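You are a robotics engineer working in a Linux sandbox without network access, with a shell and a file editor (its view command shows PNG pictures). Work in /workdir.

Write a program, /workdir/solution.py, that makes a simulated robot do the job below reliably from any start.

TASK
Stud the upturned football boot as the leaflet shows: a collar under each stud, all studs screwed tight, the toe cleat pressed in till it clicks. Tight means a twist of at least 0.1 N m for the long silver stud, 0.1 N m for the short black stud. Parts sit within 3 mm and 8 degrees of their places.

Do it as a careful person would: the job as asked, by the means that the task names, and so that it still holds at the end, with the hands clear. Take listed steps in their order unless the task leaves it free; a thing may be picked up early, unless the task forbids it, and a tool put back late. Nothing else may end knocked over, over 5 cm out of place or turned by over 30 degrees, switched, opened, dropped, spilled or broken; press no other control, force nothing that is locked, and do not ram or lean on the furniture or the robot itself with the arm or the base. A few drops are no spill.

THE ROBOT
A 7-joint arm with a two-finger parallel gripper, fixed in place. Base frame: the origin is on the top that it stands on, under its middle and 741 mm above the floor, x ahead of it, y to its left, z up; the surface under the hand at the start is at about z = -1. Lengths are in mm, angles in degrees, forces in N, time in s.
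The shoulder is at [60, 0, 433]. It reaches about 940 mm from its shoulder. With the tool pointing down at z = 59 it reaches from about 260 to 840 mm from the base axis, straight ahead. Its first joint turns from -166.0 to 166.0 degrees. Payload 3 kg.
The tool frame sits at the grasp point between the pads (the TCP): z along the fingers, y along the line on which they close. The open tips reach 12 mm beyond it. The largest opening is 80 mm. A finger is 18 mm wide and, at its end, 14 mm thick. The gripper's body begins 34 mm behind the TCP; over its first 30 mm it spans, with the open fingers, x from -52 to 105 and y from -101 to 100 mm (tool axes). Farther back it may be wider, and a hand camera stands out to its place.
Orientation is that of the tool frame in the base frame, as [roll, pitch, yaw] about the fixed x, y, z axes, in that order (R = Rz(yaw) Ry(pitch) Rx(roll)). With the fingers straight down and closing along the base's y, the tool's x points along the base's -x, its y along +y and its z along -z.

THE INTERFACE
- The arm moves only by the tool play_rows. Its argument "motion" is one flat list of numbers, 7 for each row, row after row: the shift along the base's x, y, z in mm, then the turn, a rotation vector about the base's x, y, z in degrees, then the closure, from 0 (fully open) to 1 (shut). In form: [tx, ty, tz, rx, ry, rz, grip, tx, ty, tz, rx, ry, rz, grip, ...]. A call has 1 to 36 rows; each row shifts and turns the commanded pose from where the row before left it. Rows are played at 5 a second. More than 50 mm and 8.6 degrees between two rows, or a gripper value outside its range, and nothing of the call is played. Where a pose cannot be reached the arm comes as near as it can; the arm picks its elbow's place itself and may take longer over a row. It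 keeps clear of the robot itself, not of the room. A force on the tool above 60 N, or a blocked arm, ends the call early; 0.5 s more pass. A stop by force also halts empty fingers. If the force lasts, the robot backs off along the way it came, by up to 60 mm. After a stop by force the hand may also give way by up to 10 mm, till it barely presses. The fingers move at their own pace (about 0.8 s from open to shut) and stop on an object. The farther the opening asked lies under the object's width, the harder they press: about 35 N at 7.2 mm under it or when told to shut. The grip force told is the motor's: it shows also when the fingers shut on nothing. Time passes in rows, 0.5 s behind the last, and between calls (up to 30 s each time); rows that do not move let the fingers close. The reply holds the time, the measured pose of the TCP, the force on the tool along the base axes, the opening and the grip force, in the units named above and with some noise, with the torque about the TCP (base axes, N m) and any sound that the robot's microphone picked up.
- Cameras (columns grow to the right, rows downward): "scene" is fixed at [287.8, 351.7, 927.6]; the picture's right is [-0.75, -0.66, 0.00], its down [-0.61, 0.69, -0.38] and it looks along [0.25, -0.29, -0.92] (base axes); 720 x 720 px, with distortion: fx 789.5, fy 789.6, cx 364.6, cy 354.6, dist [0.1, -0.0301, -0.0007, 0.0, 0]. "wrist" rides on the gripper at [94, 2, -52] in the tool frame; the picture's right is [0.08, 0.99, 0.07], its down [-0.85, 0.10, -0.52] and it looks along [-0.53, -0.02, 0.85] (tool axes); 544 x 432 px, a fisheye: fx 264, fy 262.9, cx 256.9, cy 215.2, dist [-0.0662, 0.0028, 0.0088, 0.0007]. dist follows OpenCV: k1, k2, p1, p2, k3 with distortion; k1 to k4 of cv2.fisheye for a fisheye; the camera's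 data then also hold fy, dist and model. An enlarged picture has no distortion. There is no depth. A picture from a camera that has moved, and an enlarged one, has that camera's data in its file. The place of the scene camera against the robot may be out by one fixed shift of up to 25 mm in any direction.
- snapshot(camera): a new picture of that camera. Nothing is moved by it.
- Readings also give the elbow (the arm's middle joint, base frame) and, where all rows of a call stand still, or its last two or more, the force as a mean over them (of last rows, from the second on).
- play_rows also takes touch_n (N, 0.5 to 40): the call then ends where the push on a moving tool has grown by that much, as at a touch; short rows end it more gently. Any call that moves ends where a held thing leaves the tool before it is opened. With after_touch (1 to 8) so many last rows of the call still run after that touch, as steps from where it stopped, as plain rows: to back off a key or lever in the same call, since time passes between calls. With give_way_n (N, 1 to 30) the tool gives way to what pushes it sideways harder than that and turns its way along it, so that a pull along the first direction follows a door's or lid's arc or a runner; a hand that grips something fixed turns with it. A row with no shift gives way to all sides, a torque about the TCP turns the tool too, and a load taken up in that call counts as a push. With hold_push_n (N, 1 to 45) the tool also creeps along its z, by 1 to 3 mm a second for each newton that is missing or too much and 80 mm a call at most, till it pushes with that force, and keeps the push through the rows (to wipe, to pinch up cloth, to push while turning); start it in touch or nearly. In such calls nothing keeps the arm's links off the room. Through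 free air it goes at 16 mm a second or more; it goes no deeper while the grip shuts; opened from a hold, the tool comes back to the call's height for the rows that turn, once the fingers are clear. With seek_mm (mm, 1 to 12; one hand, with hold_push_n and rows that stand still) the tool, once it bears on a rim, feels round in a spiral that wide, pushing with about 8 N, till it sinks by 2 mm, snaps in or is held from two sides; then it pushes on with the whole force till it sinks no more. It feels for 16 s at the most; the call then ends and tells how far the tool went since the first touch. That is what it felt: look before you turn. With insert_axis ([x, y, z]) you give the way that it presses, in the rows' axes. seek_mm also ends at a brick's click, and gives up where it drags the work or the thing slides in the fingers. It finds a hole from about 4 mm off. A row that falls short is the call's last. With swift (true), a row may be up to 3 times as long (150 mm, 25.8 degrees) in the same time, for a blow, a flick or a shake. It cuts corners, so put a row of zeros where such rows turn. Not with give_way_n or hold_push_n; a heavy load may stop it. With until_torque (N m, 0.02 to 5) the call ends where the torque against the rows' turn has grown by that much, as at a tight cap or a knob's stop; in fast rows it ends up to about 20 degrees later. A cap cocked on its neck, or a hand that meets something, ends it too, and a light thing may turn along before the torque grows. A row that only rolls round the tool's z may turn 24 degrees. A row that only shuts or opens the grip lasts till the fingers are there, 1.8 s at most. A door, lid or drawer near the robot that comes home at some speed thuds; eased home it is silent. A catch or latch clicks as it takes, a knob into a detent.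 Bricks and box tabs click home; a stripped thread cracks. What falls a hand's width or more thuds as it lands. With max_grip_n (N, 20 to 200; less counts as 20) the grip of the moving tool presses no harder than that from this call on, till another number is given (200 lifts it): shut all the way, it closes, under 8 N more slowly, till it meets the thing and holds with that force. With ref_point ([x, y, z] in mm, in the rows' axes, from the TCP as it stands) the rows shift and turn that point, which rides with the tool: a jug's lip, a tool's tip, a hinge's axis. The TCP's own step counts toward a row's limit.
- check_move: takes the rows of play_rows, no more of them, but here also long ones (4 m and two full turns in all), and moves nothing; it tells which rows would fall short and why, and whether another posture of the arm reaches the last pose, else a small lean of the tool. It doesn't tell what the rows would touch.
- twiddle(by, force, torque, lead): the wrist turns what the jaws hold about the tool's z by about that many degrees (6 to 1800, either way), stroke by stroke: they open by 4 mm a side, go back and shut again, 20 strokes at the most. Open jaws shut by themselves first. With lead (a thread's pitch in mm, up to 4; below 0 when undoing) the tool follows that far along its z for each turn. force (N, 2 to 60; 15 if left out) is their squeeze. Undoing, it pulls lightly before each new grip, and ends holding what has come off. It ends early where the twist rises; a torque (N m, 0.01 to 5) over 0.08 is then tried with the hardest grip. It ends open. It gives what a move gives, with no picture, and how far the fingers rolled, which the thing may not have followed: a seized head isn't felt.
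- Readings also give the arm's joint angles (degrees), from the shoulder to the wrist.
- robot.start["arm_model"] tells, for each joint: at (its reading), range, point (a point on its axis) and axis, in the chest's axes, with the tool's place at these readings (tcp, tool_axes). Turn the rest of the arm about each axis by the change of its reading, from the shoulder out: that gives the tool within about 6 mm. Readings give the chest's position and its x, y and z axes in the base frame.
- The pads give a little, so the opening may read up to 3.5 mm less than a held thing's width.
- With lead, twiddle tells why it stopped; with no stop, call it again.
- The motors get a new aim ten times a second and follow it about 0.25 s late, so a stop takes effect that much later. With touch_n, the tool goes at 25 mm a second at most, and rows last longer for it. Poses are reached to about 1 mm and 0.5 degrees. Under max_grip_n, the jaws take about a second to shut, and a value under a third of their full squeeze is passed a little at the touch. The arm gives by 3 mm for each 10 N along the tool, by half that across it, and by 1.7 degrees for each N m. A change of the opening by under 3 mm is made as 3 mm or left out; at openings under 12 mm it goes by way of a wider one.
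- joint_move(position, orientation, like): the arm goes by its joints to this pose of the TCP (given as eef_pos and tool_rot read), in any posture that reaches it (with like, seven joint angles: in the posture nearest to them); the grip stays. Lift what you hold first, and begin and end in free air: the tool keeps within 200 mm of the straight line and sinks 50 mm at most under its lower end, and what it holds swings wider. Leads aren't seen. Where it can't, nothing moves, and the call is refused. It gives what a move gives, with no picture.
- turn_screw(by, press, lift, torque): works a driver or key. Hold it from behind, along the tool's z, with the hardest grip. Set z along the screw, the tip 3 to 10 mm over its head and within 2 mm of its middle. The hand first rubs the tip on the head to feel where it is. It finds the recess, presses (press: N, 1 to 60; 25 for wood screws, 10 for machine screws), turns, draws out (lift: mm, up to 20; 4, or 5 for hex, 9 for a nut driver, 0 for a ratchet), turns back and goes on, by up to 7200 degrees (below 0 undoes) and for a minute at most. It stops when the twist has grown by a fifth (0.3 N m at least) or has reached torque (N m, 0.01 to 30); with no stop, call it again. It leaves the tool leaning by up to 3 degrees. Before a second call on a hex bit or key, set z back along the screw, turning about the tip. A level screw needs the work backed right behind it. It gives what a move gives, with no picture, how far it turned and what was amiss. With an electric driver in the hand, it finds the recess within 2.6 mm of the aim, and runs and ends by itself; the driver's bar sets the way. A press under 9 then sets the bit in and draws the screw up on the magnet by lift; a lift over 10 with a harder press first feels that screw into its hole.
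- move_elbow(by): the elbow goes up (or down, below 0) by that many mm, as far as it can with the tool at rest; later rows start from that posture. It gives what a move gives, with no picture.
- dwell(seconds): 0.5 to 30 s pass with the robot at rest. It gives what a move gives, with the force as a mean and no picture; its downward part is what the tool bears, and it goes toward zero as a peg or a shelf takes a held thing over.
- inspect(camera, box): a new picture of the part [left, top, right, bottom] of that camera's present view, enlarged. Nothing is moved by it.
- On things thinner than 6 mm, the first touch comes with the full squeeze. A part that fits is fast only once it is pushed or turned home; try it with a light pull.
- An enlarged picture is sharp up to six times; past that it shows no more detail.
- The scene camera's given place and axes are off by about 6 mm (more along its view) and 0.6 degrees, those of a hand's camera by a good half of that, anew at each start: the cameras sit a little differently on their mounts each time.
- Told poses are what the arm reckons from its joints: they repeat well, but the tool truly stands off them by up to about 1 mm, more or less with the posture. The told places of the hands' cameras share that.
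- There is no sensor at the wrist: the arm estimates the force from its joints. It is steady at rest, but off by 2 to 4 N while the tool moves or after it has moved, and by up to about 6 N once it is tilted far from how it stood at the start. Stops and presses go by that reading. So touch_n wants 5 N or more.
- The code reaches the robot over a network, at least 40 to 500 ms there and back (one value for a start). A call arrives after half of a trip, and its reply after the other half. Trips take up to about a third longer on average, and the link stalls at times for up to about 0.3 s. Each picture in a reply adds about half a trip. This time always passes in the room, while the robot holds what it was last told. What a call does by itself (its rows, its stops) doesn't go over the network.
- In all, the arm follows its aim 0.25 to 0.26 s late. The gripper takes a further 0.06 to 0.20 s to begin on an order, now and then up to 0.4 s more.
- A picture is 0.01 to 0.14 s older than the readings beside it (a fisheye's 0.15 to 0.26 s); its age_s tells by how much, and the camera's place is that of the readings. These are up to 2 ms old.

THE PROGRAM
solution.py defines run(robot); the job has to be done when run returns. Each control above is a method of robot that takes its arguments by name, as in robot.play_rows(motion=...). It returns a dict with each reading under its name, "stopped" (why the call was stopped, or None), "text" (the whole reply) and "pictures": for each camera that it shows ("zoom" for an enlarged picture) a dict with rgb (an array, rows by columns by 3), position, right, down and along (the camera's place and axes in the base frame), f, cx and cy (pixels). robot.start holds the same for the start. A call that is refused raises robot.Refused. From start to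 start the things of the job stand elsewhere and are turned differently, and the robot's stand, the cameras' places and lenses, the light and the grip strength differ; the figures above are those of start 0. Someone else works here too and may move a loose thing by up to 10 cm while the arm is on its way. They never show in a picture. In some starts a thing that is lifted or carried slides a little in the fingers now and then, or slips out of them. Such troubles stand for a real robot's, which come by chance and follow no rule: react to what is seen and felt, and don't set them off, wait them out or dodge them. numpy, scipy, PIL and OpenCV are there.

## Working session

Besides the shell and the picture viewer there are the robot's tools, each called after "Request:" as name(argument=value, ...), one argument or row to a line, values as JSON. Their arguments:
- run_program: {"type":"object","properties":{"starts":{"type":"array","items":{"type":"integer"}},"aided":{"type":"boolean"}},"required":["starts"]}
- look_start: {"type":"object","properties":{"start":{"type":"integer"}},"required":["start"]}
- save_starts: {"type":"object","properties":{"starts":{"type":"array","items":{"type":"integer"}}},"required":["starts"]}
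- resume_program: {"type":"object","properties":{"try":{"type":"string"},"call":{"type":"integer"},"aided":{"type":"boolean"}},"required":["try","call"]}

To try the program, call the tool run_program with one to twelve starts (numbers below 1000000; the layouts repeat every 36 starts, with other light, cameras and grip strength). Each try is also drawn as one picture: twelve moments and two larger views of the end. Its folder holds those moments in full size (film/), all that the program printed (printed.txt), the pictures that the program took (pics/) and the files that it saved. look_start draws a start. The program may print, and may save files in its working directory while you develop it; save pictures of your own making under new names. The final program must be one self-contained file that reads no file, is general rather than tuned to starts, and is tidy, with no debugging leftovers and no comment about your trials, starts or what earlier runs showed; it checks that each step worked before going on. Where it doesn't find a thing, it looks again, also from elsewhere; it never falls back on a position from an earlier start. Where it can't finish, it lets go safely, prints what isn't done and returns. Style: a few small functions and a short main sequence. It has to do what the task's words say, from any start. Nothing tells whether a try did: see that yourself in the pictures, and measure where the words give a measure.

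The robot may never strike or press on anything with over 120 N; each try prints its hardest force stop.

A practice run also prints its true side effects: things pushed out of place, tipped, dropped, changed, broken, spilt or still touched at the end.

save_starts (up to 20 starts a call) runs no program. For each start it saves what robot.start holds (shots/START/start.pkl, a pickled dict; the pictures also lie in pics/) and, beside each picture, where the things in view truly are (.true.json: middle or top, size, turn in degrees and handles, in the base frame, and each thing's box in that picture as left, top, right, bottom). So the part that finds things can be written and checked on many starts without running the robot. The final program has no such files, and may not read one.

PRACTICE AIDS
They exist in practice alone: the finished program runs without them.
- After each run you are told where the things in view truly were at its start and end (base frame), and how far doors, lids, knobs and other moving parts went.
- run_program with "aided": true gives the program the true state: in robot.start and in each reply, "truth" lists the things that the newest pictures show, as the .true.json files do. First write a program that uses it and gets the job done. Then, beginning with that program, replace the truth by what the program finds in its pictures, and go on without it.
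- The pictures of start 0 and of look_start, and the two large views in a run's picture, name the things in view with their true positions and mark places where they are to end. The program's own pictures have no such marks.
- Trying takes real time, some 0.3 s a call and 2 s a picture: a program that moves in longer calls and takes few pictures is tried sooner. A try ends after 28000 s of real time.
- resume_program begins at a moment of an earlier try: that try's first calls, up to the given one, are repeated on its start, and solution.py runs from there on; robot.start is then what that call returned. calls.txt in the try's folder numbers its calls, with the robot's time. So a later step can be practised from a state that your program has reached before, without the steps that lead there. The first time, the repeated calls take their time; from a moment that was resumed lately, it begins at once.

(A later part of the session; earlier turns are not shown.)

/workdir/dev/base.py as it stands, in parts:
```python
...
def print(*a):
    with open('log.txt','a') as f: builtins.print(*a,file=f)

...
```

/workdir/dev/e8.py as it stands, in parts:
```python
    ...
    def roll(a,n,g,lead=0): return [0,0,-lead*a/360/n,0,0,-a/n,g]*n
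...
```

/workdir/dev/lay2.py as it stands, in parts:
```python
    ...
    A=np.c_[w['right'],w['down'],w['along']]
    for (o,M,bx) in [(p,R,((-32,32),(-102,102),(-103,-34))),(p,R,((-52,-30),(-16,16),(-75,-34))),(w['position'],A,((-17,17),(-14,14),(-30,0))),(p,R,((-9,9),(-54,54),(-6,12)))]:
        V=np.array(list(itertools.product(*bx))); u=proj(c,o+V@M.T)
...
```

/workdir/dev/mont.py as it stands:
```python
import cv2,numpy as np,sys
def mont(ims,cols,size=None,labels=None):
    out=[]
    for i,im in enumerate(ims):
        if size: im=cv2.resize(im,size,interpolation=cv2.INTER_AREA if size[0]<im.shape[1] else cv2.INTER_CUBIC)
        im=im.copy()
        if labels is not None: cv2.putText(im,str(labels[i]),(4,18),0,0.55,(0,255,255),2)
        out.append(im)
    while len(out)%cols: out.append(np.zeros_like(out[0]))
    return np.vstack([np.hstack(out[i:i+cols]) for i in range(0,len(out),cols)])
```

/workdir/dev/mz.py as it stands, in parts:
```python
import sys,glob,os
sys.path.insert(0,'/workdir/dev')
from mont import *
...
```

View /workdir/view/a.png

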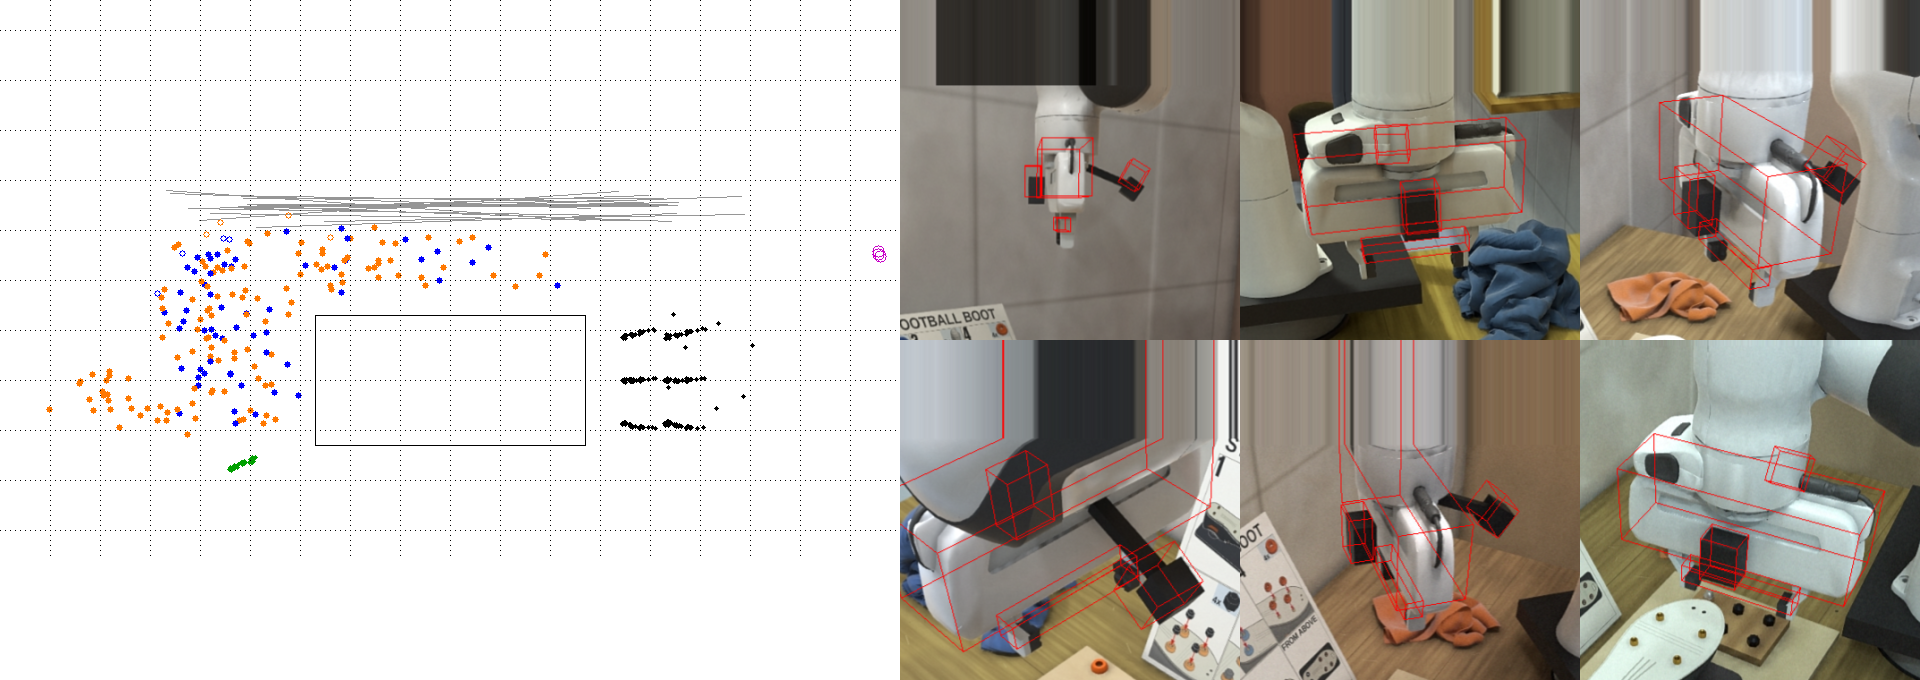

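```bash
cd /workdir; mkdir -p src; cat > src/00_head.py <<'E'
"""Stud an upturned football boot: collars, screwed studs and a pressed-in toe cleat.

Lengths are in mm, angles in degrees.  All things are found by matching edge models to the
pictures.  The models are drawn at scale 1; the scale of the set is measured on the boot.
"""
import itertools
from dataclasses import dataclass, replace

import cv2
import numpy as np
from scipy import ndimage
from scipy.optimize import least_squares
from scipy.spatial import ConvexHull
from scipy.spatial.transform import Rotation

UP = np.array([0.0, 0.0, 1.0])


class Trouble(Exception):
    """A step did not work."""


def turn(*rotvec):
    return Rotation.from_rotvec(rotvec, degrees=True).as_matrix()


def unit(v):
    return v / (np.linalg.norm(v, axis=-1, keepdims=True) + 1e-12)


def bearing(v):
    return float(np.degrees(np.arctan2(v[1], v[0])))


def wrap(angle, period=360):
    return (angle + period / 2) % period - period / 2


def grid(*axes):
    return np.array(list(itertools.product(*axes)), float)


E
cat > src/10_view.py <<'E'
# ---------------------------------------------------------------- pictures

@dataclass
class View:
    """A picture with its camera.  The columns of `axes` are right, down and along."""
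    rgb: np.ndarray
    pos: np.ndarray
    axes: np.ndarray
    focal: np.ndarray
    centre: np.ndarray
    model: str = None
    dist: np.ndarray = None

    @classmethod
    def of(cls, pic):
        axes = Rotation.from_matrix(np.c_[pic["right"], pic["down"], pic["along"]]).as_matrix()
        return cls(pic["rgb"], np.array(pic["position"], float), axes,
                   np.array([pic["f"], pic.get("fy", pic["f"])]), np.array([pic["cx"], pic["cy"]]),
                   pic.get("model"), pic.get("dist"))

    def project(self, points):
        q = (points - self.pos) @ self.axes
        k = self.dist
        if self.model == "fisheye":
            t = np.arctan2(np.hypot(q[..., :1], q[..., 1:2]), q[..., 2:])
            xy = unit(q[..., :2]) * t * np.polyval([*k[::-1], 1], t * t)
        else:
            xy = q[..., :2] / np.maximum(q[..., 2:], 1.0)
            if k is not None:
                r2 = np.minimum((xy * xy).sum(-1, keepdims=True), 1.0)
                skew = np.array([k[3], k[2]])
                xy = xy * (np.polyval([k[4], k[1], k[0], 1], r2) + 2 * (xy @ skew)[..., None]) + r2 * skew
        return self.centre + self.focal * xy

    def at_height(self, point, z):
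        """The point at height z on the line of sight through `point`."""
        return self.pos + (point - self.pos) * (z - self.pos[2]) / (point[2] - self.pos[2])

    def patch(self, middle, half, mm, from_above=False):
        """The view round a point, free of distortion, at `mm` a pixel; NaN where nothing is seen."""
        along = -UP if from_above else unit(middle - self.pos)
        right = np.array([1.0, 0, 0]) if from_above else unit(np.cross(self.axes[:, 1], along))
        axes = np.c_[right, np.cross(along, right), along]
        n = int(half / mm)
        steps = np.arange(-n, n + 1) * mm
        uv = self.project(middle + steps[None, :, None] * axes[:, 0] + steps[:, None, None] * axes[:, 1])
        shrink = np.linalg.norm(uv[n, n + 1] - uv[n, n])
        source = cv2.GaussianBlur(self.rgb.astype(np.float32), (0, 0), float(np.clip(0.35 * shrink, 0.3, 4)))
        rgb = cv2.remap(source, uv.astype(np.float32), None, cv2.INTER_LINEAR, borderValue=[np.nan] * 3)
        q = (middle - self.pos) @ axes
        return View(rgb, self.pos, axes, np.full(2, q[2] / mm), n - q[:2] / mm)

    def gradients(self, blur):
        shade = cv2.GaussianBlur(np.log(self.rgb + 12), (0, 0), blur)
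        return [np.nan_to_num(g) for g in np.gradient(shade, axis=(1, 0))]

    def edge_field(self, blur, faint):
        """Edge directions as complex numbers of doubled angle; length 1 on any clear edge."""
        gx, gy = self.gradients(blur)
        return ((gx + 1j * gy) ** 2).sum(2) / ((gx * gx + gy * gy).sum(2) + faint ** 2)


def sample(image, uv):
    return cv2.remap(image, uv.astype(np.float32), None, cv2.INTER_LINEAR)


# ---------------------------------------------------------------- edge models

def ring(radius, z, sides=32, x=0.0, y=0.0):
    a = np.arange(sides) * 2 * np.pi / sides
    return np.c_[x + radius * np.cos(a), y + radius * np.sin(a), np.full(sides, z)]


def lathe(*profile, **where):
    return np.vstack([ring(radius, z, **where) for radius, z in profile])


def hidden_by(planes, points, eye):
    """Which points a convex solid, given by its planes, hides from the eye."""
    outside = points @ planes[:, :3].T + planes[:, 3] + 0.15
    rate = (eye - points) @ planes[:, :3].T + 1e-9
    t = -outside / rate
    return np.where(rate < 0, t, 0).max(1) < np.where(rate > 0, t, 1).min(1)


class Shape:
    """Edges of convex solids, and flat loops (points, +1 or -1 for the side that they show to)."""

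    def __init__(self, solids, loops=(), step=1.0):
        self.corners = np.vstack([*solids, *(loop for loop, _ in loops)])
        self.radius = np.linalg.norm(self.corners, axis=1).max()
        self.solids, lines = [], []
        for solid in solids:
            hull = ConvexHull(solid)
            self.solids.append(np.unique(hull.equations.round(5), axis=0))
            normals = hull.equations[:, :3]
            for i, k in np.argwhere(hull.neighbors > np.arange(len(normals))[:, None]):
                n, m = normals[i], normals[hull.neighbors[i, k]]
                if n @ m < 0.9999:
                    lines.append((*solid[np.delete(hull.simplices[i], k)], n, m, n @ m < 0.7))
        for loop, side in loops:
            lines += [(a, b, UP * side, UP * side, True) for a, b in zip(loop, np.roll(loop, 1, 0))]
        rows = []
        for a, b, n, m, sharp in lines:
            count = max(1, round(np.linalg.norm(b - a) / step))
            rows += [(a + (b - a) * (i + 0.5) / count, (b - a) / count, n, m, sharp) for i in range(count)]
        self.points, self.runs, self.left, self.right, self.sharp = map(np.array, zip(*rows))


@dataclass
class Thing:
    kind: str
    p: np.ndarray
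    R: np.ndarray
    scale: float
    score: float = 0.0

    def world(self, points):
        return self.p + self.scale * np.asarray(points) @ self.R.T

    def local(self, points):
        return (points - self.p) @ self.R / self.scale

    @property
    def tilt(self):
        return float(np.degrees(np.arccos(np.clip(self.R[2, 2], -1, 1))))

    def edges(self, view, screens=()):
        """Visible edge samples: places, pixels, normals in the picture and weights."""
        shape, eye = SHAPES[self.kind], self.local(view.pos)
        a, b = [((eye - shape.points) * n).sum(1) > 0 for n in (shape.left, shape.right)]
        seen = np.flatnonzero((a ^ b) | (a & shape.sharp))
        for planes in shape.solids:
            seen = seen[~hidden_by(planes, shape.points[seen], eye)]
        for planes in screens:
            seen = seen[~hidden_by(planes, self.world(shape.points[seen]), view.pos)]
        points = self.world(shape.points[seen])
        uv = view.project(points)
        run = view.project(self.world(shape.points[seen] + shape.runs[seen])) - uv
        return points, uv, unit(run[:, ::-1] * [1, -1]), np.hypot(*run.T) * np.where(a ^ b, 1.0, 0.6)[seen]


def slide(patch, field, thing, reach, screens=()):
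    """Shift a thing across the line of sight to where its edges match the picture best."""
    _, uv, normal, weight = thing.edges(patch, screens)
    mm = (thing.p - patch.pos) @ patch.axes[:, 2] / patch.focal[0]
    n = int(reach / mm)
    total = np.zeros((2 * n + 1, 2 * n + 1), np.complex64)
    for (u, v), want in zip(uv.round().astype(int), (normal @ [1, -1j]) ** 2 * weight / weight.sum()):
        if n <= min(u, v) and max(u, v) < len(field) - n:
            total += field[v - n:v + n + 1, u - n:u + n + 1] * np.complex64(want)
    v, u = np.unravel_index(total.real.argmax(), total.shape)
    return replace(thing, p=thing.p + patch.axes @ [u - n, v - n, 0] * mm, score=float(total.real.max()))


def refine(view, thing, freedom, mm, screens=()):
    """Fit a thing's edges to the picture.  Each row of `freedom` is a shift and a turn that it may make."""
    patch = view.patch(thing.p, SHAPES[thing.kind].radius * thing.scale * 1.2 + 16 * mm, mm)
    gx, gy = patch.gradients(0.9)
    offsets = np.arange(-8, 8.1, 0.25)
    start, x = thing, np.zeros(len(freedom))
    for width in (5, 4, 3, 2.5, 2, 2, 2):
        points, uv, normal, weight = thing.edges(patch, screens)
        if len(uv) < 6:
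            return replace(thing, score=0.0)
        line = uv[:, None] + offsets[:, None] * normal[:, None]
        across = sample(gx, line) * normal[:, :1, None] + sample(gy, line) * normal[:, 1:, None]
        strength = np.linalg.norm(across, axis=2)
        peaks = (strength == ndimage.maximum_filter1d(strength, 7)) * strength ** 2 / (strength ** 2 + 0.03 ** 2)
        peaks *= np.exp(-0.5 * (offsets / width) ** 2)
        miss = offsets[peaks.argmax(1)]
        trust = weight * mm * peaks.max(1) / (1 + (2.5 * miss / width) ** 2)
        moves = freedom[:, None, :3] + np.cross(np.radians(freedom[:, None, 3:]), points - thing.p)
        slope = ((patch.project(points + 0.01 * moves) - uv) * normal).sum(2) * 100
        x += np.linalg.solve(slope * trust @ slope.T + np.eye(len(x)), slope @ (trust * miss) - x)
        thing = replace(start, p=start.p + x @ freedom[:, :3], R=turn(*x @ freedom[:, 3:]) @ start.R)
    return replace(thing, score=slide(patch, patch.edge_field(0.9, 0.03), thing, 0, screens).score)


def freedom(shift, turns, axes=np.eye(3)):
    """How far a fit may shift along and turn about each of three axes."""
    return np.diag([*shift, *turns]) @ np.kron(np.eye(2), axes.T)


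E
cat > dev/lib.py <<'E'
import sys,glob,json,pickle,os
sys.path.insert(0,'/workdir/dev')
from mont import mont
import types
M=types.ModuleType('sol'); sys.modules['sol']=M
exec(compile(''.join(open(f).read() for f in sorted(glob.glob('/workdir/src/*.py'))),'sol','exec'),M.__dict__)
globals().update({k:v for k,v in M.__dict__.items() if not k.startswith('__')})
np.set_printoptions(precision=2,suppress=True,linewidth=170)
def load(f,x=None):
    d=json.load(open(f[:-4]+'.json')); d['rgb']=cv2.imread(f)[...,::-1].copy()
    if 'dist' in d: d['dist']=np.array(d['dist'])
    v=View.of(d)
    if x is not None: v=replace(v,pos=v.pos+v.axes@x[:3],axes=v.axes@turn(*x[3:]))
    return v
def draw(view,things,half=20,px=400,screens=(),gain=1.0,mid=None,above=False):
    p=view.patch(things[0].p if mid is None else mid,half,2*half/px,above); im=(255*(np.nan_to_num(p.rgb)/255)**(1/gain)).astype('u1')[:px,:px,::-1].copy()
    for t in things:
        for u in t.edges(p,screens)[1]: cv2.circle(im,tuple((u*4).round().astype(int)),3,(0,255,0),-1,cv2.LINE_AA,2)
    return cv2.resize(im,(px,px))
def things(T,key):
    if isinstance(T,dict): T=T['things']
    return [t for t in T if key in t['name']]
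E
cat > dev/dims.py <<'E'
from lib import *
x=np.array([-0.96,0.54,-3.14,-0.21,-0.14,0.68]); s=.937
def box(a,b,z0,z1,r):
    return np.vstack([ring(rr,z,12,x=i*(a-r),y=j*(b-r)) for i in(-1,1) for j in(-1,1) for rr,z in((r*.3,z0),(r*.85,z0+r*.4),(r,z0+r),(r,z1-r),(r*.85,z1-r*.4),(r*.3,z1))])
M.SHAPES=dict(
 collar=Shape([lathe((11.2,0),(11.2,3.8),(8.5,8))],[(ring(5,8),1),(ring(5,0),-1)]),
 silver=Shape([lathe((8.55,0),(8.55,8),sides=6),lathe((7,8),(6,13),(4,17)),lathe((2.5,-6),(2.5,0),sides=16)]),
 black=Shape([lathe((8.55,0),(8.55,8),sides=6),lathe((7,8),(6,11),(4,13)),lathe((2.5,-6),(2.5,0),sides=16)]),
 cleat=Shape([box(13,6,0,12,2),lathe((1,-8),(2,-6),(2,0),sides=16,x=7),lathe((1,-8),(2,-6),(2,0),sides=16,x=-7)]),
 insert=Shape([lathe((4.4,0),(4.4,6))],[(ring(3,6),1)]))
R7='../runs/007_start0/pics/';R3='../runs/003_start0/pics/';R8='../runs/008_start0/pics/'
ims=[]
for f,k,p,yaw in [(R7+'008','collar',[691,240,10.5],0),(R3+'034','collar',[691,240,10.5],0),(R7+'014','collar',[692,238,157],0),(R7+'040','silver',[356,-55,23],-57),(R7+'046','silver',[355,-55,167],-57),(R3+'019','silver',[356,-55,23],-57),(R3+'019','black',[386,-24,23],-116),(R3+'019','black',[417,-53,23],-133),(R8+'089','cleat',[583,299,166],137),(R3+'027','cleat',[583,299,23],137),(R3+'012','insert',[436,70.5,115.5],0),(R3+'012','insert',[473.6,33.8,115.5],0)]:
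    v=load(f+'_zoom.png',x); t=Thing(k,np.array(p,float),turn(0,0,yaw),s)
    pa=v.patch(t.p,32,.4); t=slide(pa,pa.edge_field(1,.04),t,5); s0=t.score
    t=refine(v,t,freedom([2,2,.3],[0,0,5]),.15)
    print(k,t.p-p,round(s0,2),round(t.score,2)); ims.append(draw(v,[t],16,450,gain=1.6,mid=t.world([0,0,5])))
cv2.imwrite('../view/a.png',mont(ims,4))
E
cd dev; python3 dims.py
```

```text
collar [0.37 0.46 1.17] 0.88 0.87
collar [0.62 0.21 0.98] 0.91 0.86
collar [0.39 0.44 1.96] 0.87 0.84
silver [ 1.21 -0.27  1.29] 0.46 0.33
silver [1.15 0.13 1.35] 0.32 0.38
silver [ 0.98 -0.73  0.95] 0.5 0.42
black [1.64 0.14 1.04] 0.54 0.35
black [ 1.03 -1.12  1.45] 0.57 0.47
cleat [0.93 0.4  1.01] 0.53 0.64
cleat [1.34 0.27 0.83] 0.92 0.83
insert [ 1.11 -0.7   0.94] 0.76 0.72
insert [ 0.96 -0.75  0.92] 0.8 0.74
```

View /workdir/view/a.png

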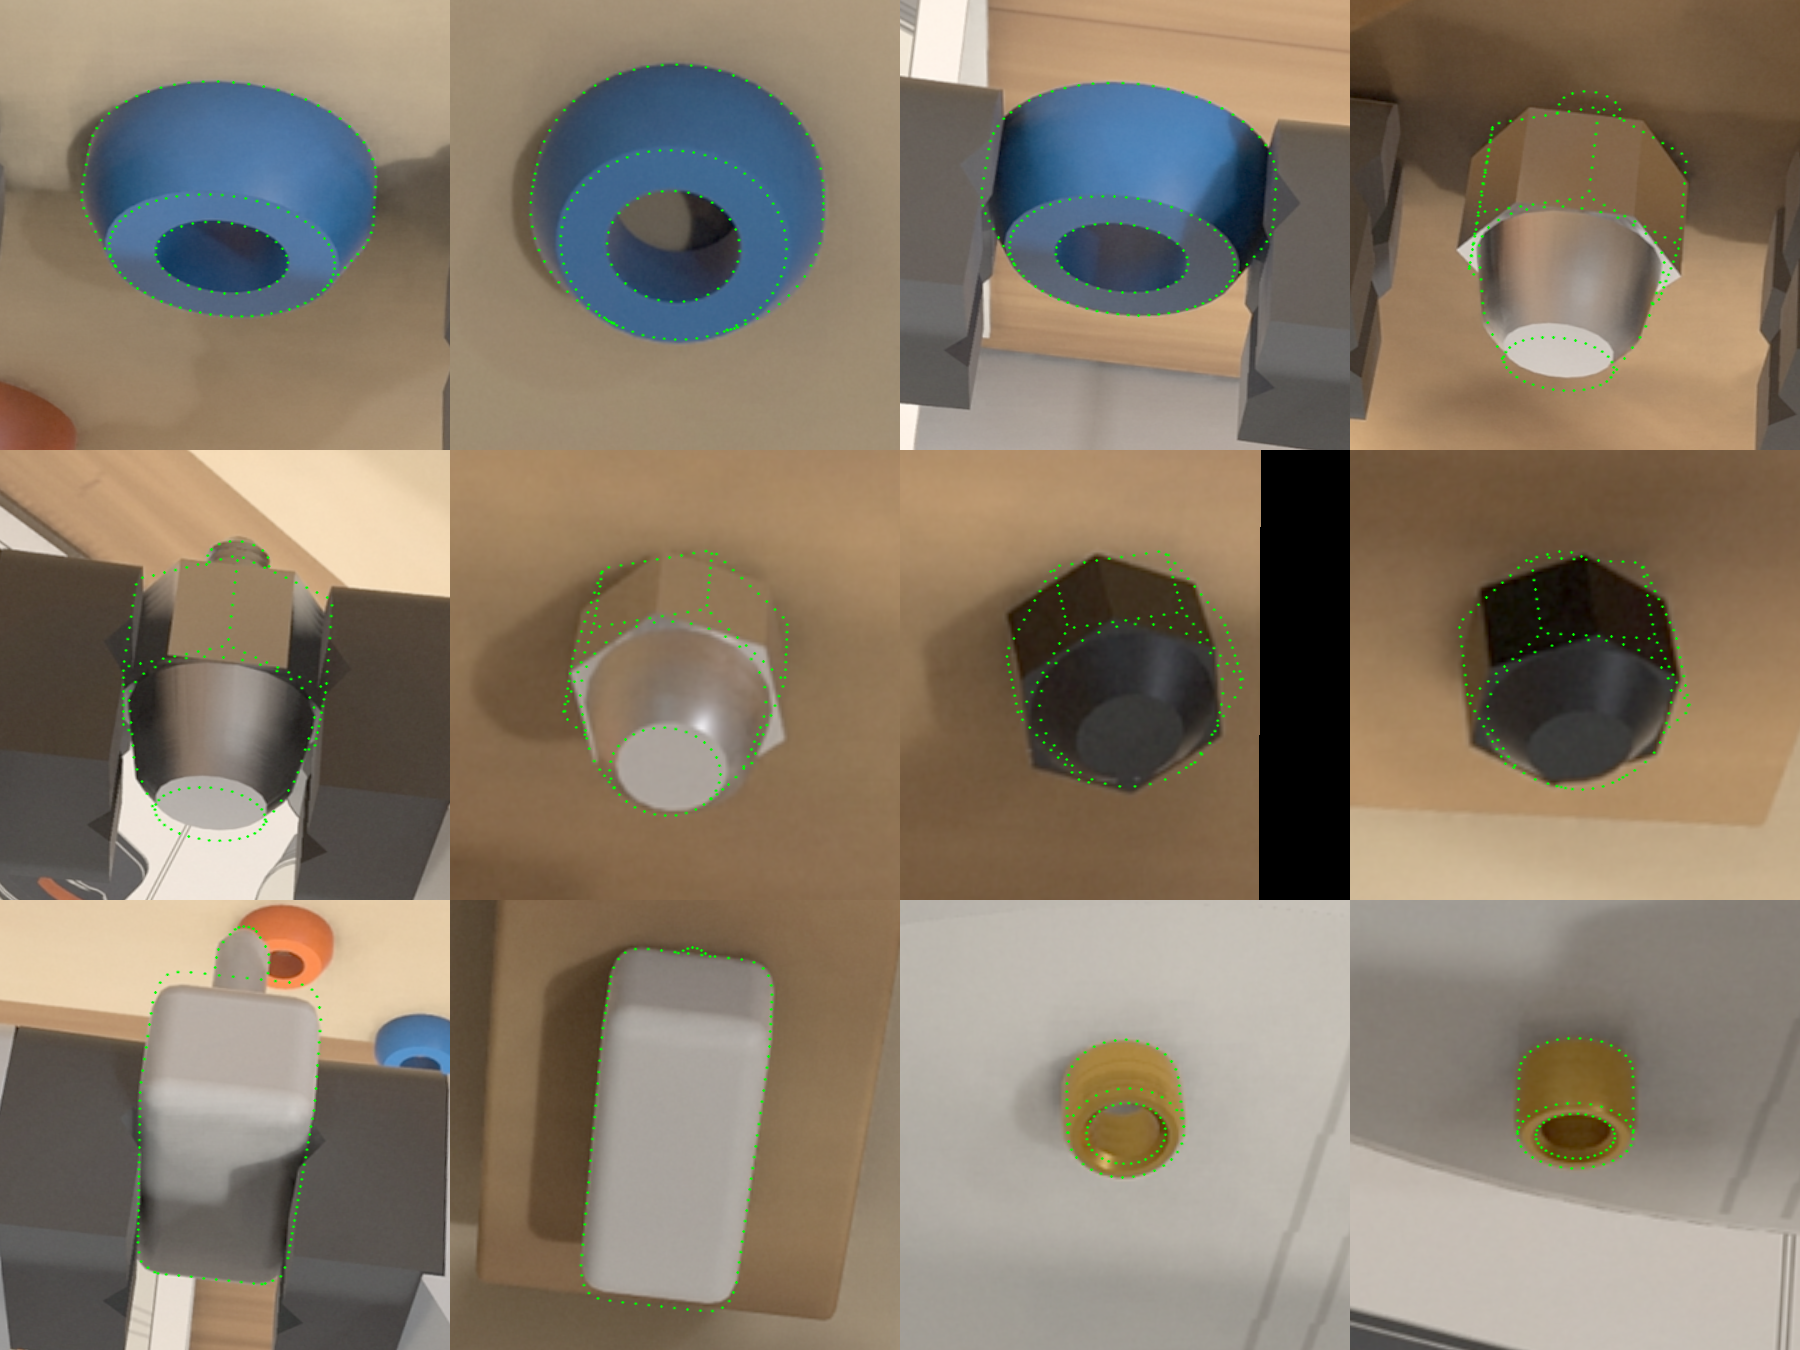

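```bash
cd /workdir && ls . src dev runs | head -100 && cat src/00_head.py src/10_view.py
```

```text
.:
dev
pics
runs
shots
solution.py
src
start0
view

dev:
ba0.py
base.py
dims.py
e1.py
e2.py
e3.py
e4.py
e5.py
e6.py
e7.py
e8.py
lay.py
lay2.py
lib.py
mont.py
mz.py
ortho.py

runs:
003_start0
006_start0
006_start6
007_start0
008_start0
009_start0
010_start0
011_start0
012_start0

src:
00_head.py
10_view.py
"""Stud an upturned football boot: collars, screwed studs and a pressed-in toe cleat.

Lengths are in mm, angles in degrees.  All things are found by matching edge models to the
pictures.  The models are drawn at scale 1; the scale of the set is measured on the boot.
"""
import itertools
from dataclasses import dataclass, replace

import cv2
import numpy as np
from scipy import ndimage
from scipy.optimize import least_squares
from scipy.spatial import ConvexHull
from scipy.spatial.transform import Rotation

UP = np.array([0.0, 0.0, 1.0])


class Trouble(Exception):
    """A step did not work."""


def turn(*rotvec):
    return Rotation.from_rotvec(rotvec, degrees=True).as_matrix()


def unit(v):
    return v / (np.linalg.norm(v, axis=-1, keepdims=True) + 1e-12)


def bearing(v):
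    return float(np.degrees(np.arctan2(v[1], v[0])))


def wrap(angle, period=360):
    return (angle + period / 2) % period - period / 2


def grid(*axes):
    return np.array(list(itertools.product(*axes)), float)


# ---------------------------------------------------------------- pictures

@dataclass
class View:
    """A picture with its camera.  The columns of `axes` are right, down and along."""
    rgb: np.ndarray
    pos: np.ndarray
    axes: np.ndarray
    focal: np.ndarray
    centre: np.ndarray
    model: str = None
    dist: np.ndarray = None

    @classmethod
    def of(cls, pic):
        axes = Rotation.from_matrix(np.c_[pic["right"], pic["down"], pic["along"]]).as_matrix()
        return cls(pic["rgb"], np.array(pic["position"], float), axes,
                   np.array([pic["f"], pic.get("fy", pic["f"])]), np.array([pic["cx"], pic["cy"]]),
                   pic.get("model"), pic.get("dist"))

    def project(self, points):
        q = (points - self.pos) @ self.axes
        k = self.dist
        if self.model == "fisheye":
            t = np.arctan2(np.hypot(q[..., :1], q[..., 1:2]), q[..., 2:])
            xy = unit(q[..., :2]) * t * np.polyval([*k[::-1], 1], t * t)
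        else:
            xy = q[..., :2] / np.maximum(q[..., 2:], 1.0)
            if k is not None:
                r2 = np.minimum((xy * xy).sum(-1, keepdims=True), 1.0)
                skew = np.array([k[3], k[2]])
                xy = xy * (np.polyval([k[4], k[1], k[0], 1], r2) + 2 * (xy @ skew)[..., None]) + r2 * skew
        return self.centre + self.focal * xy

    def at_height(self, point, z):
        """The point at height z on the line of sight through `point`."""
        return self.pos + (point - self.pos) * (z - self.pos[2]) / (point[2] - self.pos[2])

    def patch(self, middle, half, mm, from_above=False):
        """The view round a point, free of distortion, at `mm` a pixel; NaN where nothing is seen."""
        along = -UP if from_above else unit(middle - self.pos)
        right = np.array([1.0, 0, 0]) if from_above else unit(np.cross(self.axes[:, 1], along))
        axes = np.c_[right, np.cross(along, right), along]
        n = int(half / mm)
        steps = np.arange(-n, n + 1) * mm
        uv = self.project(middle + steps[None, :, None] * axes[:, 0] + steps[:, None, None] * axes[:, 1])
        shrink = np.linalg.norm(uv[n, n + 1] - uv[n, n])
        source = cv2.GaussianBlur(self.rgb.astype(np.float32), (0, 0), float(np.clip(0.35 * shrink, 0.3, 4)))
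        rgb = cv2.remap(source, uv.astype(np.float32), None, cv2.INTER_LINEAR, borderValue=[np.nan] * 3)
        q = (middle - self.pos) @ axes
        return View(rgb, self.pos, axes, np.full(2, q[2] / mm), n - q[:2] / mm)

    def gradients(self, blur):
        shade = cv2.GaussianBlur(np.log(self.rgb + 12), (0, 0), blur)
        return [np.nan_to_num(g) for g in np.gradient(shade, axis=(1, 0))]

    def edge_field(self, blur, faint):
        """Edge directions as complex numbers of doubled angle; length 1 on any clear edge."""
        gx, gy = self.gradients(blur)
        return ((gx + 1j * gy) ** 2).sum(2) / ((gx * gx + gy * gy).sum(2) + faint ** 2)


def sample(image, uv):
    return cv2.remap(image, uv.astype(np.float32), None, cv2.INTER_LINEAR)


# ---------------------------------------------------------------- edge models

def ring(radius, z, sides=32, x=0.0, y=0.0):
    a = np.arange(sides) * 2 * np.pi / sides
    return np.c_[x + radius * np.cos(a), y + radius * np.sin(a), np.full(sides, z)]


def lathe(*profile, **where):
    return np.vstack([ring(radius, z, **where) for radius, z in profile])


def hidden_by(planes, points, eye):
    """Which points a convex solid, given by its planes, hides from the eye."""
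    outside = points @ planes[:, :3].T + planes[:, 3] + 0.15
    rate = (eye - points) @ planes[:, :3].T + 1e-9
    t = -outside / rate
    return np.where(rate < 0, t, 0).max(1) < np.where(rate > 0, t, 1).min(1)


class Shape:
    """Edges of convex solids, and flat loops (points, +1 or -1 for the side that they show to)."""

    def __init__(self, solids, loops=(), step=1.0):
        self.corners = np.vstack([*solids, *(loop for loop, _ in loops)])
        self.radius = np.linalg.norm(self.corners, axis=1).max()
        self.solids, lines = [], []
        for solid in solids:
            hull = ConvexHull(solid)
            self.solids.append(np.unique(hull.equations.round(5), axis=0))
            normals = hull.equations[:, :3]
            for i, k in np.argwhere(hull.neighbors > np.arange(len(normals))[:, None]):
                n, m = normals[i], normals[hull.neighbors[i, k]]
                if n @ m < 0.9999:
                    lines.append((*solid[np.delete(hull.simplices[i], k)], n, m, n @ m < 0.7))
        for loop, side in loops:
            lines += [(a, b, UP * side, UP * side, True) for a, b in zip(loop, np.roll(loop, 1, 0))]
        rows = []
        for a, b, n, m, sharp in lines:
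            count = max(1, round(np.linalg.norm(b - a) / step))
            rows += [(a + (b - a) * (i + 0.5) / count, (b - a) / count, n, m, sharp) for i in range(count)]
        self.points, self.runs, self.left, self.right, self.sharp = map(np.array, zip(*rows))


@dataclass
class Thing:
    kind: str
    p: np.ndarray
    R: np.ndarray
    scale: float
    score: float = 0.0

    def world(self, points):
        return self.p + self.scale * np.asarray(points) @ self.R.T

    def local(self, points):
        return (points - self.p) @ self.R / self.scale

    @property
    def tilt(self):
        return float(np.degrees(np.arccos(np.clip(self.R[2, 2], -1, 1))))

    def edges(self, view, screens=()):
        """Visible edge samples: places, pixels, normals in the picture and weights."""
        shape, eye = SHAPES[self.kind], self.local(view.pos)
        a, b = [((eye - shape.points) * n).sum(1) > 0 for n in (shape.left, shape.right)]
        seen = np.flatnonzero((a ^ b) | (a & shape.sharp))
        for planes in shape.solids:
            seen = seen[~hidden_by(planes, shape.points[seen], eye)]
        for planes in screens:
            seen = seen[~hidden_by(planes, self.world(shape.points[seen]), view.pos)]
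        points = self.world(shape.points[seen])
        uv = view.project(points)
        run = view.project(self.world(shape.points[seen] + shape.runs[seen])) - uv
        return points, uv, unit(run[:, ::-1] * [1, -1]), np.hypot(*run.T) * np.where(a ^ b, 1.0, 0.6)[seen]


def slide(patch, field, thing, reach, screens=()):
    """Shift a thing across the line of sight to where its edges match the picture best."""
    _, uv, normal, weight = thing.edges(patch, screens)
    mm = (thing.p - patch.pos) @ patch.axes[:, 2] / patch.focal[0]
    n = int(reach / mm)
    total = np.zeros((2 * n + 1, 2 * n + 1), np.complex64)
    for (u, v), want in zip(uv.round().astype(int), (normal @ [1, -1j]) ** 2 * weight / weight.sum()):
        if n <= min(u, v) and max(u, v) < len(field) - n:
            total += field[v - n:v + n + 1, u - n:u + n + 1] * np.complex64(want)
    v, u = np.unravel_index(total.real.argmax(), total.shape)
    return replace(thing, p=thing.p + patch.axes @ [u - n, v - n, 0] * mm, score=float(total.real.max()))


def refine(view, thing, freedom, mm, screens=()):
    """Fit a thing's edges to the picture.  Each row of `freedom` is a shift and a turn that it may make."""
    patch = view.patch(thing.p, SHAPES[thing.kind].radius * thing.scale * 1.2 + 16 * mm, mm)
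    gx, gy = patch.gradients(0.9)
    offsets = np.arange(-8, 8.1, 0.25)
    start, x = thing, np.zeros(len(freedom))
    for width in (5, 4, 3, 2.5, 2, 2, 2):
        points, uv, normal, weight = thing.edges(patch, screens)
        if len(uv) < 6:
            return replace(thing, score=0.0)
        line = uv[:, None] + offsets[:, None] * normal[:, None]
        across = sample(gx, line) * normal[:, :1, None] + sample(gy, line) * normal[:, 1:, None]
        strength = np.linalg.norm(across, axis=2)
        peaks = (strength == ndimage.maximum_filter1d(strength, 7)) * strength ** 2 / (strength ** 2 + 0.03 ** 2)
        peaks *= np.exp(-0.5 * (offsets / width) ** 2)
        miss = offsets[peaks.argmax(1)]
        trust = weight * mm * peaks.max(1) / (1 + (2.5 * miss / width) ** 2)
        moves = freedom[:, None, :3] + np.cross(np.radians(freedom[:, None, 3:]), points - thing.p)
        slope = ((patch.project(points + 0.01 * moves) - uv) * normal).sum(2) * 100
        x += np.linalg.solve(slope * trust @ slope.T + np.eye(len(x)), slope @ (trust * miss) - x)
        thing = replace(start, p=start.p + x @ freedom[:, :3], R=turn(*x @ freedom[:, 3:]) @ start.R)
    return replace(thing, score=slide(patch, patch.edge_field(0.9, 0.03), thing, 0, screens).score)


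def freedom(shift, turns, axes=np.eye(3)):
    """How far a fit may shift along and turn about each of three axes."""
    return np.diag([*shift, *turns]) @ np.kron(np.eye(2), axes.T)
```

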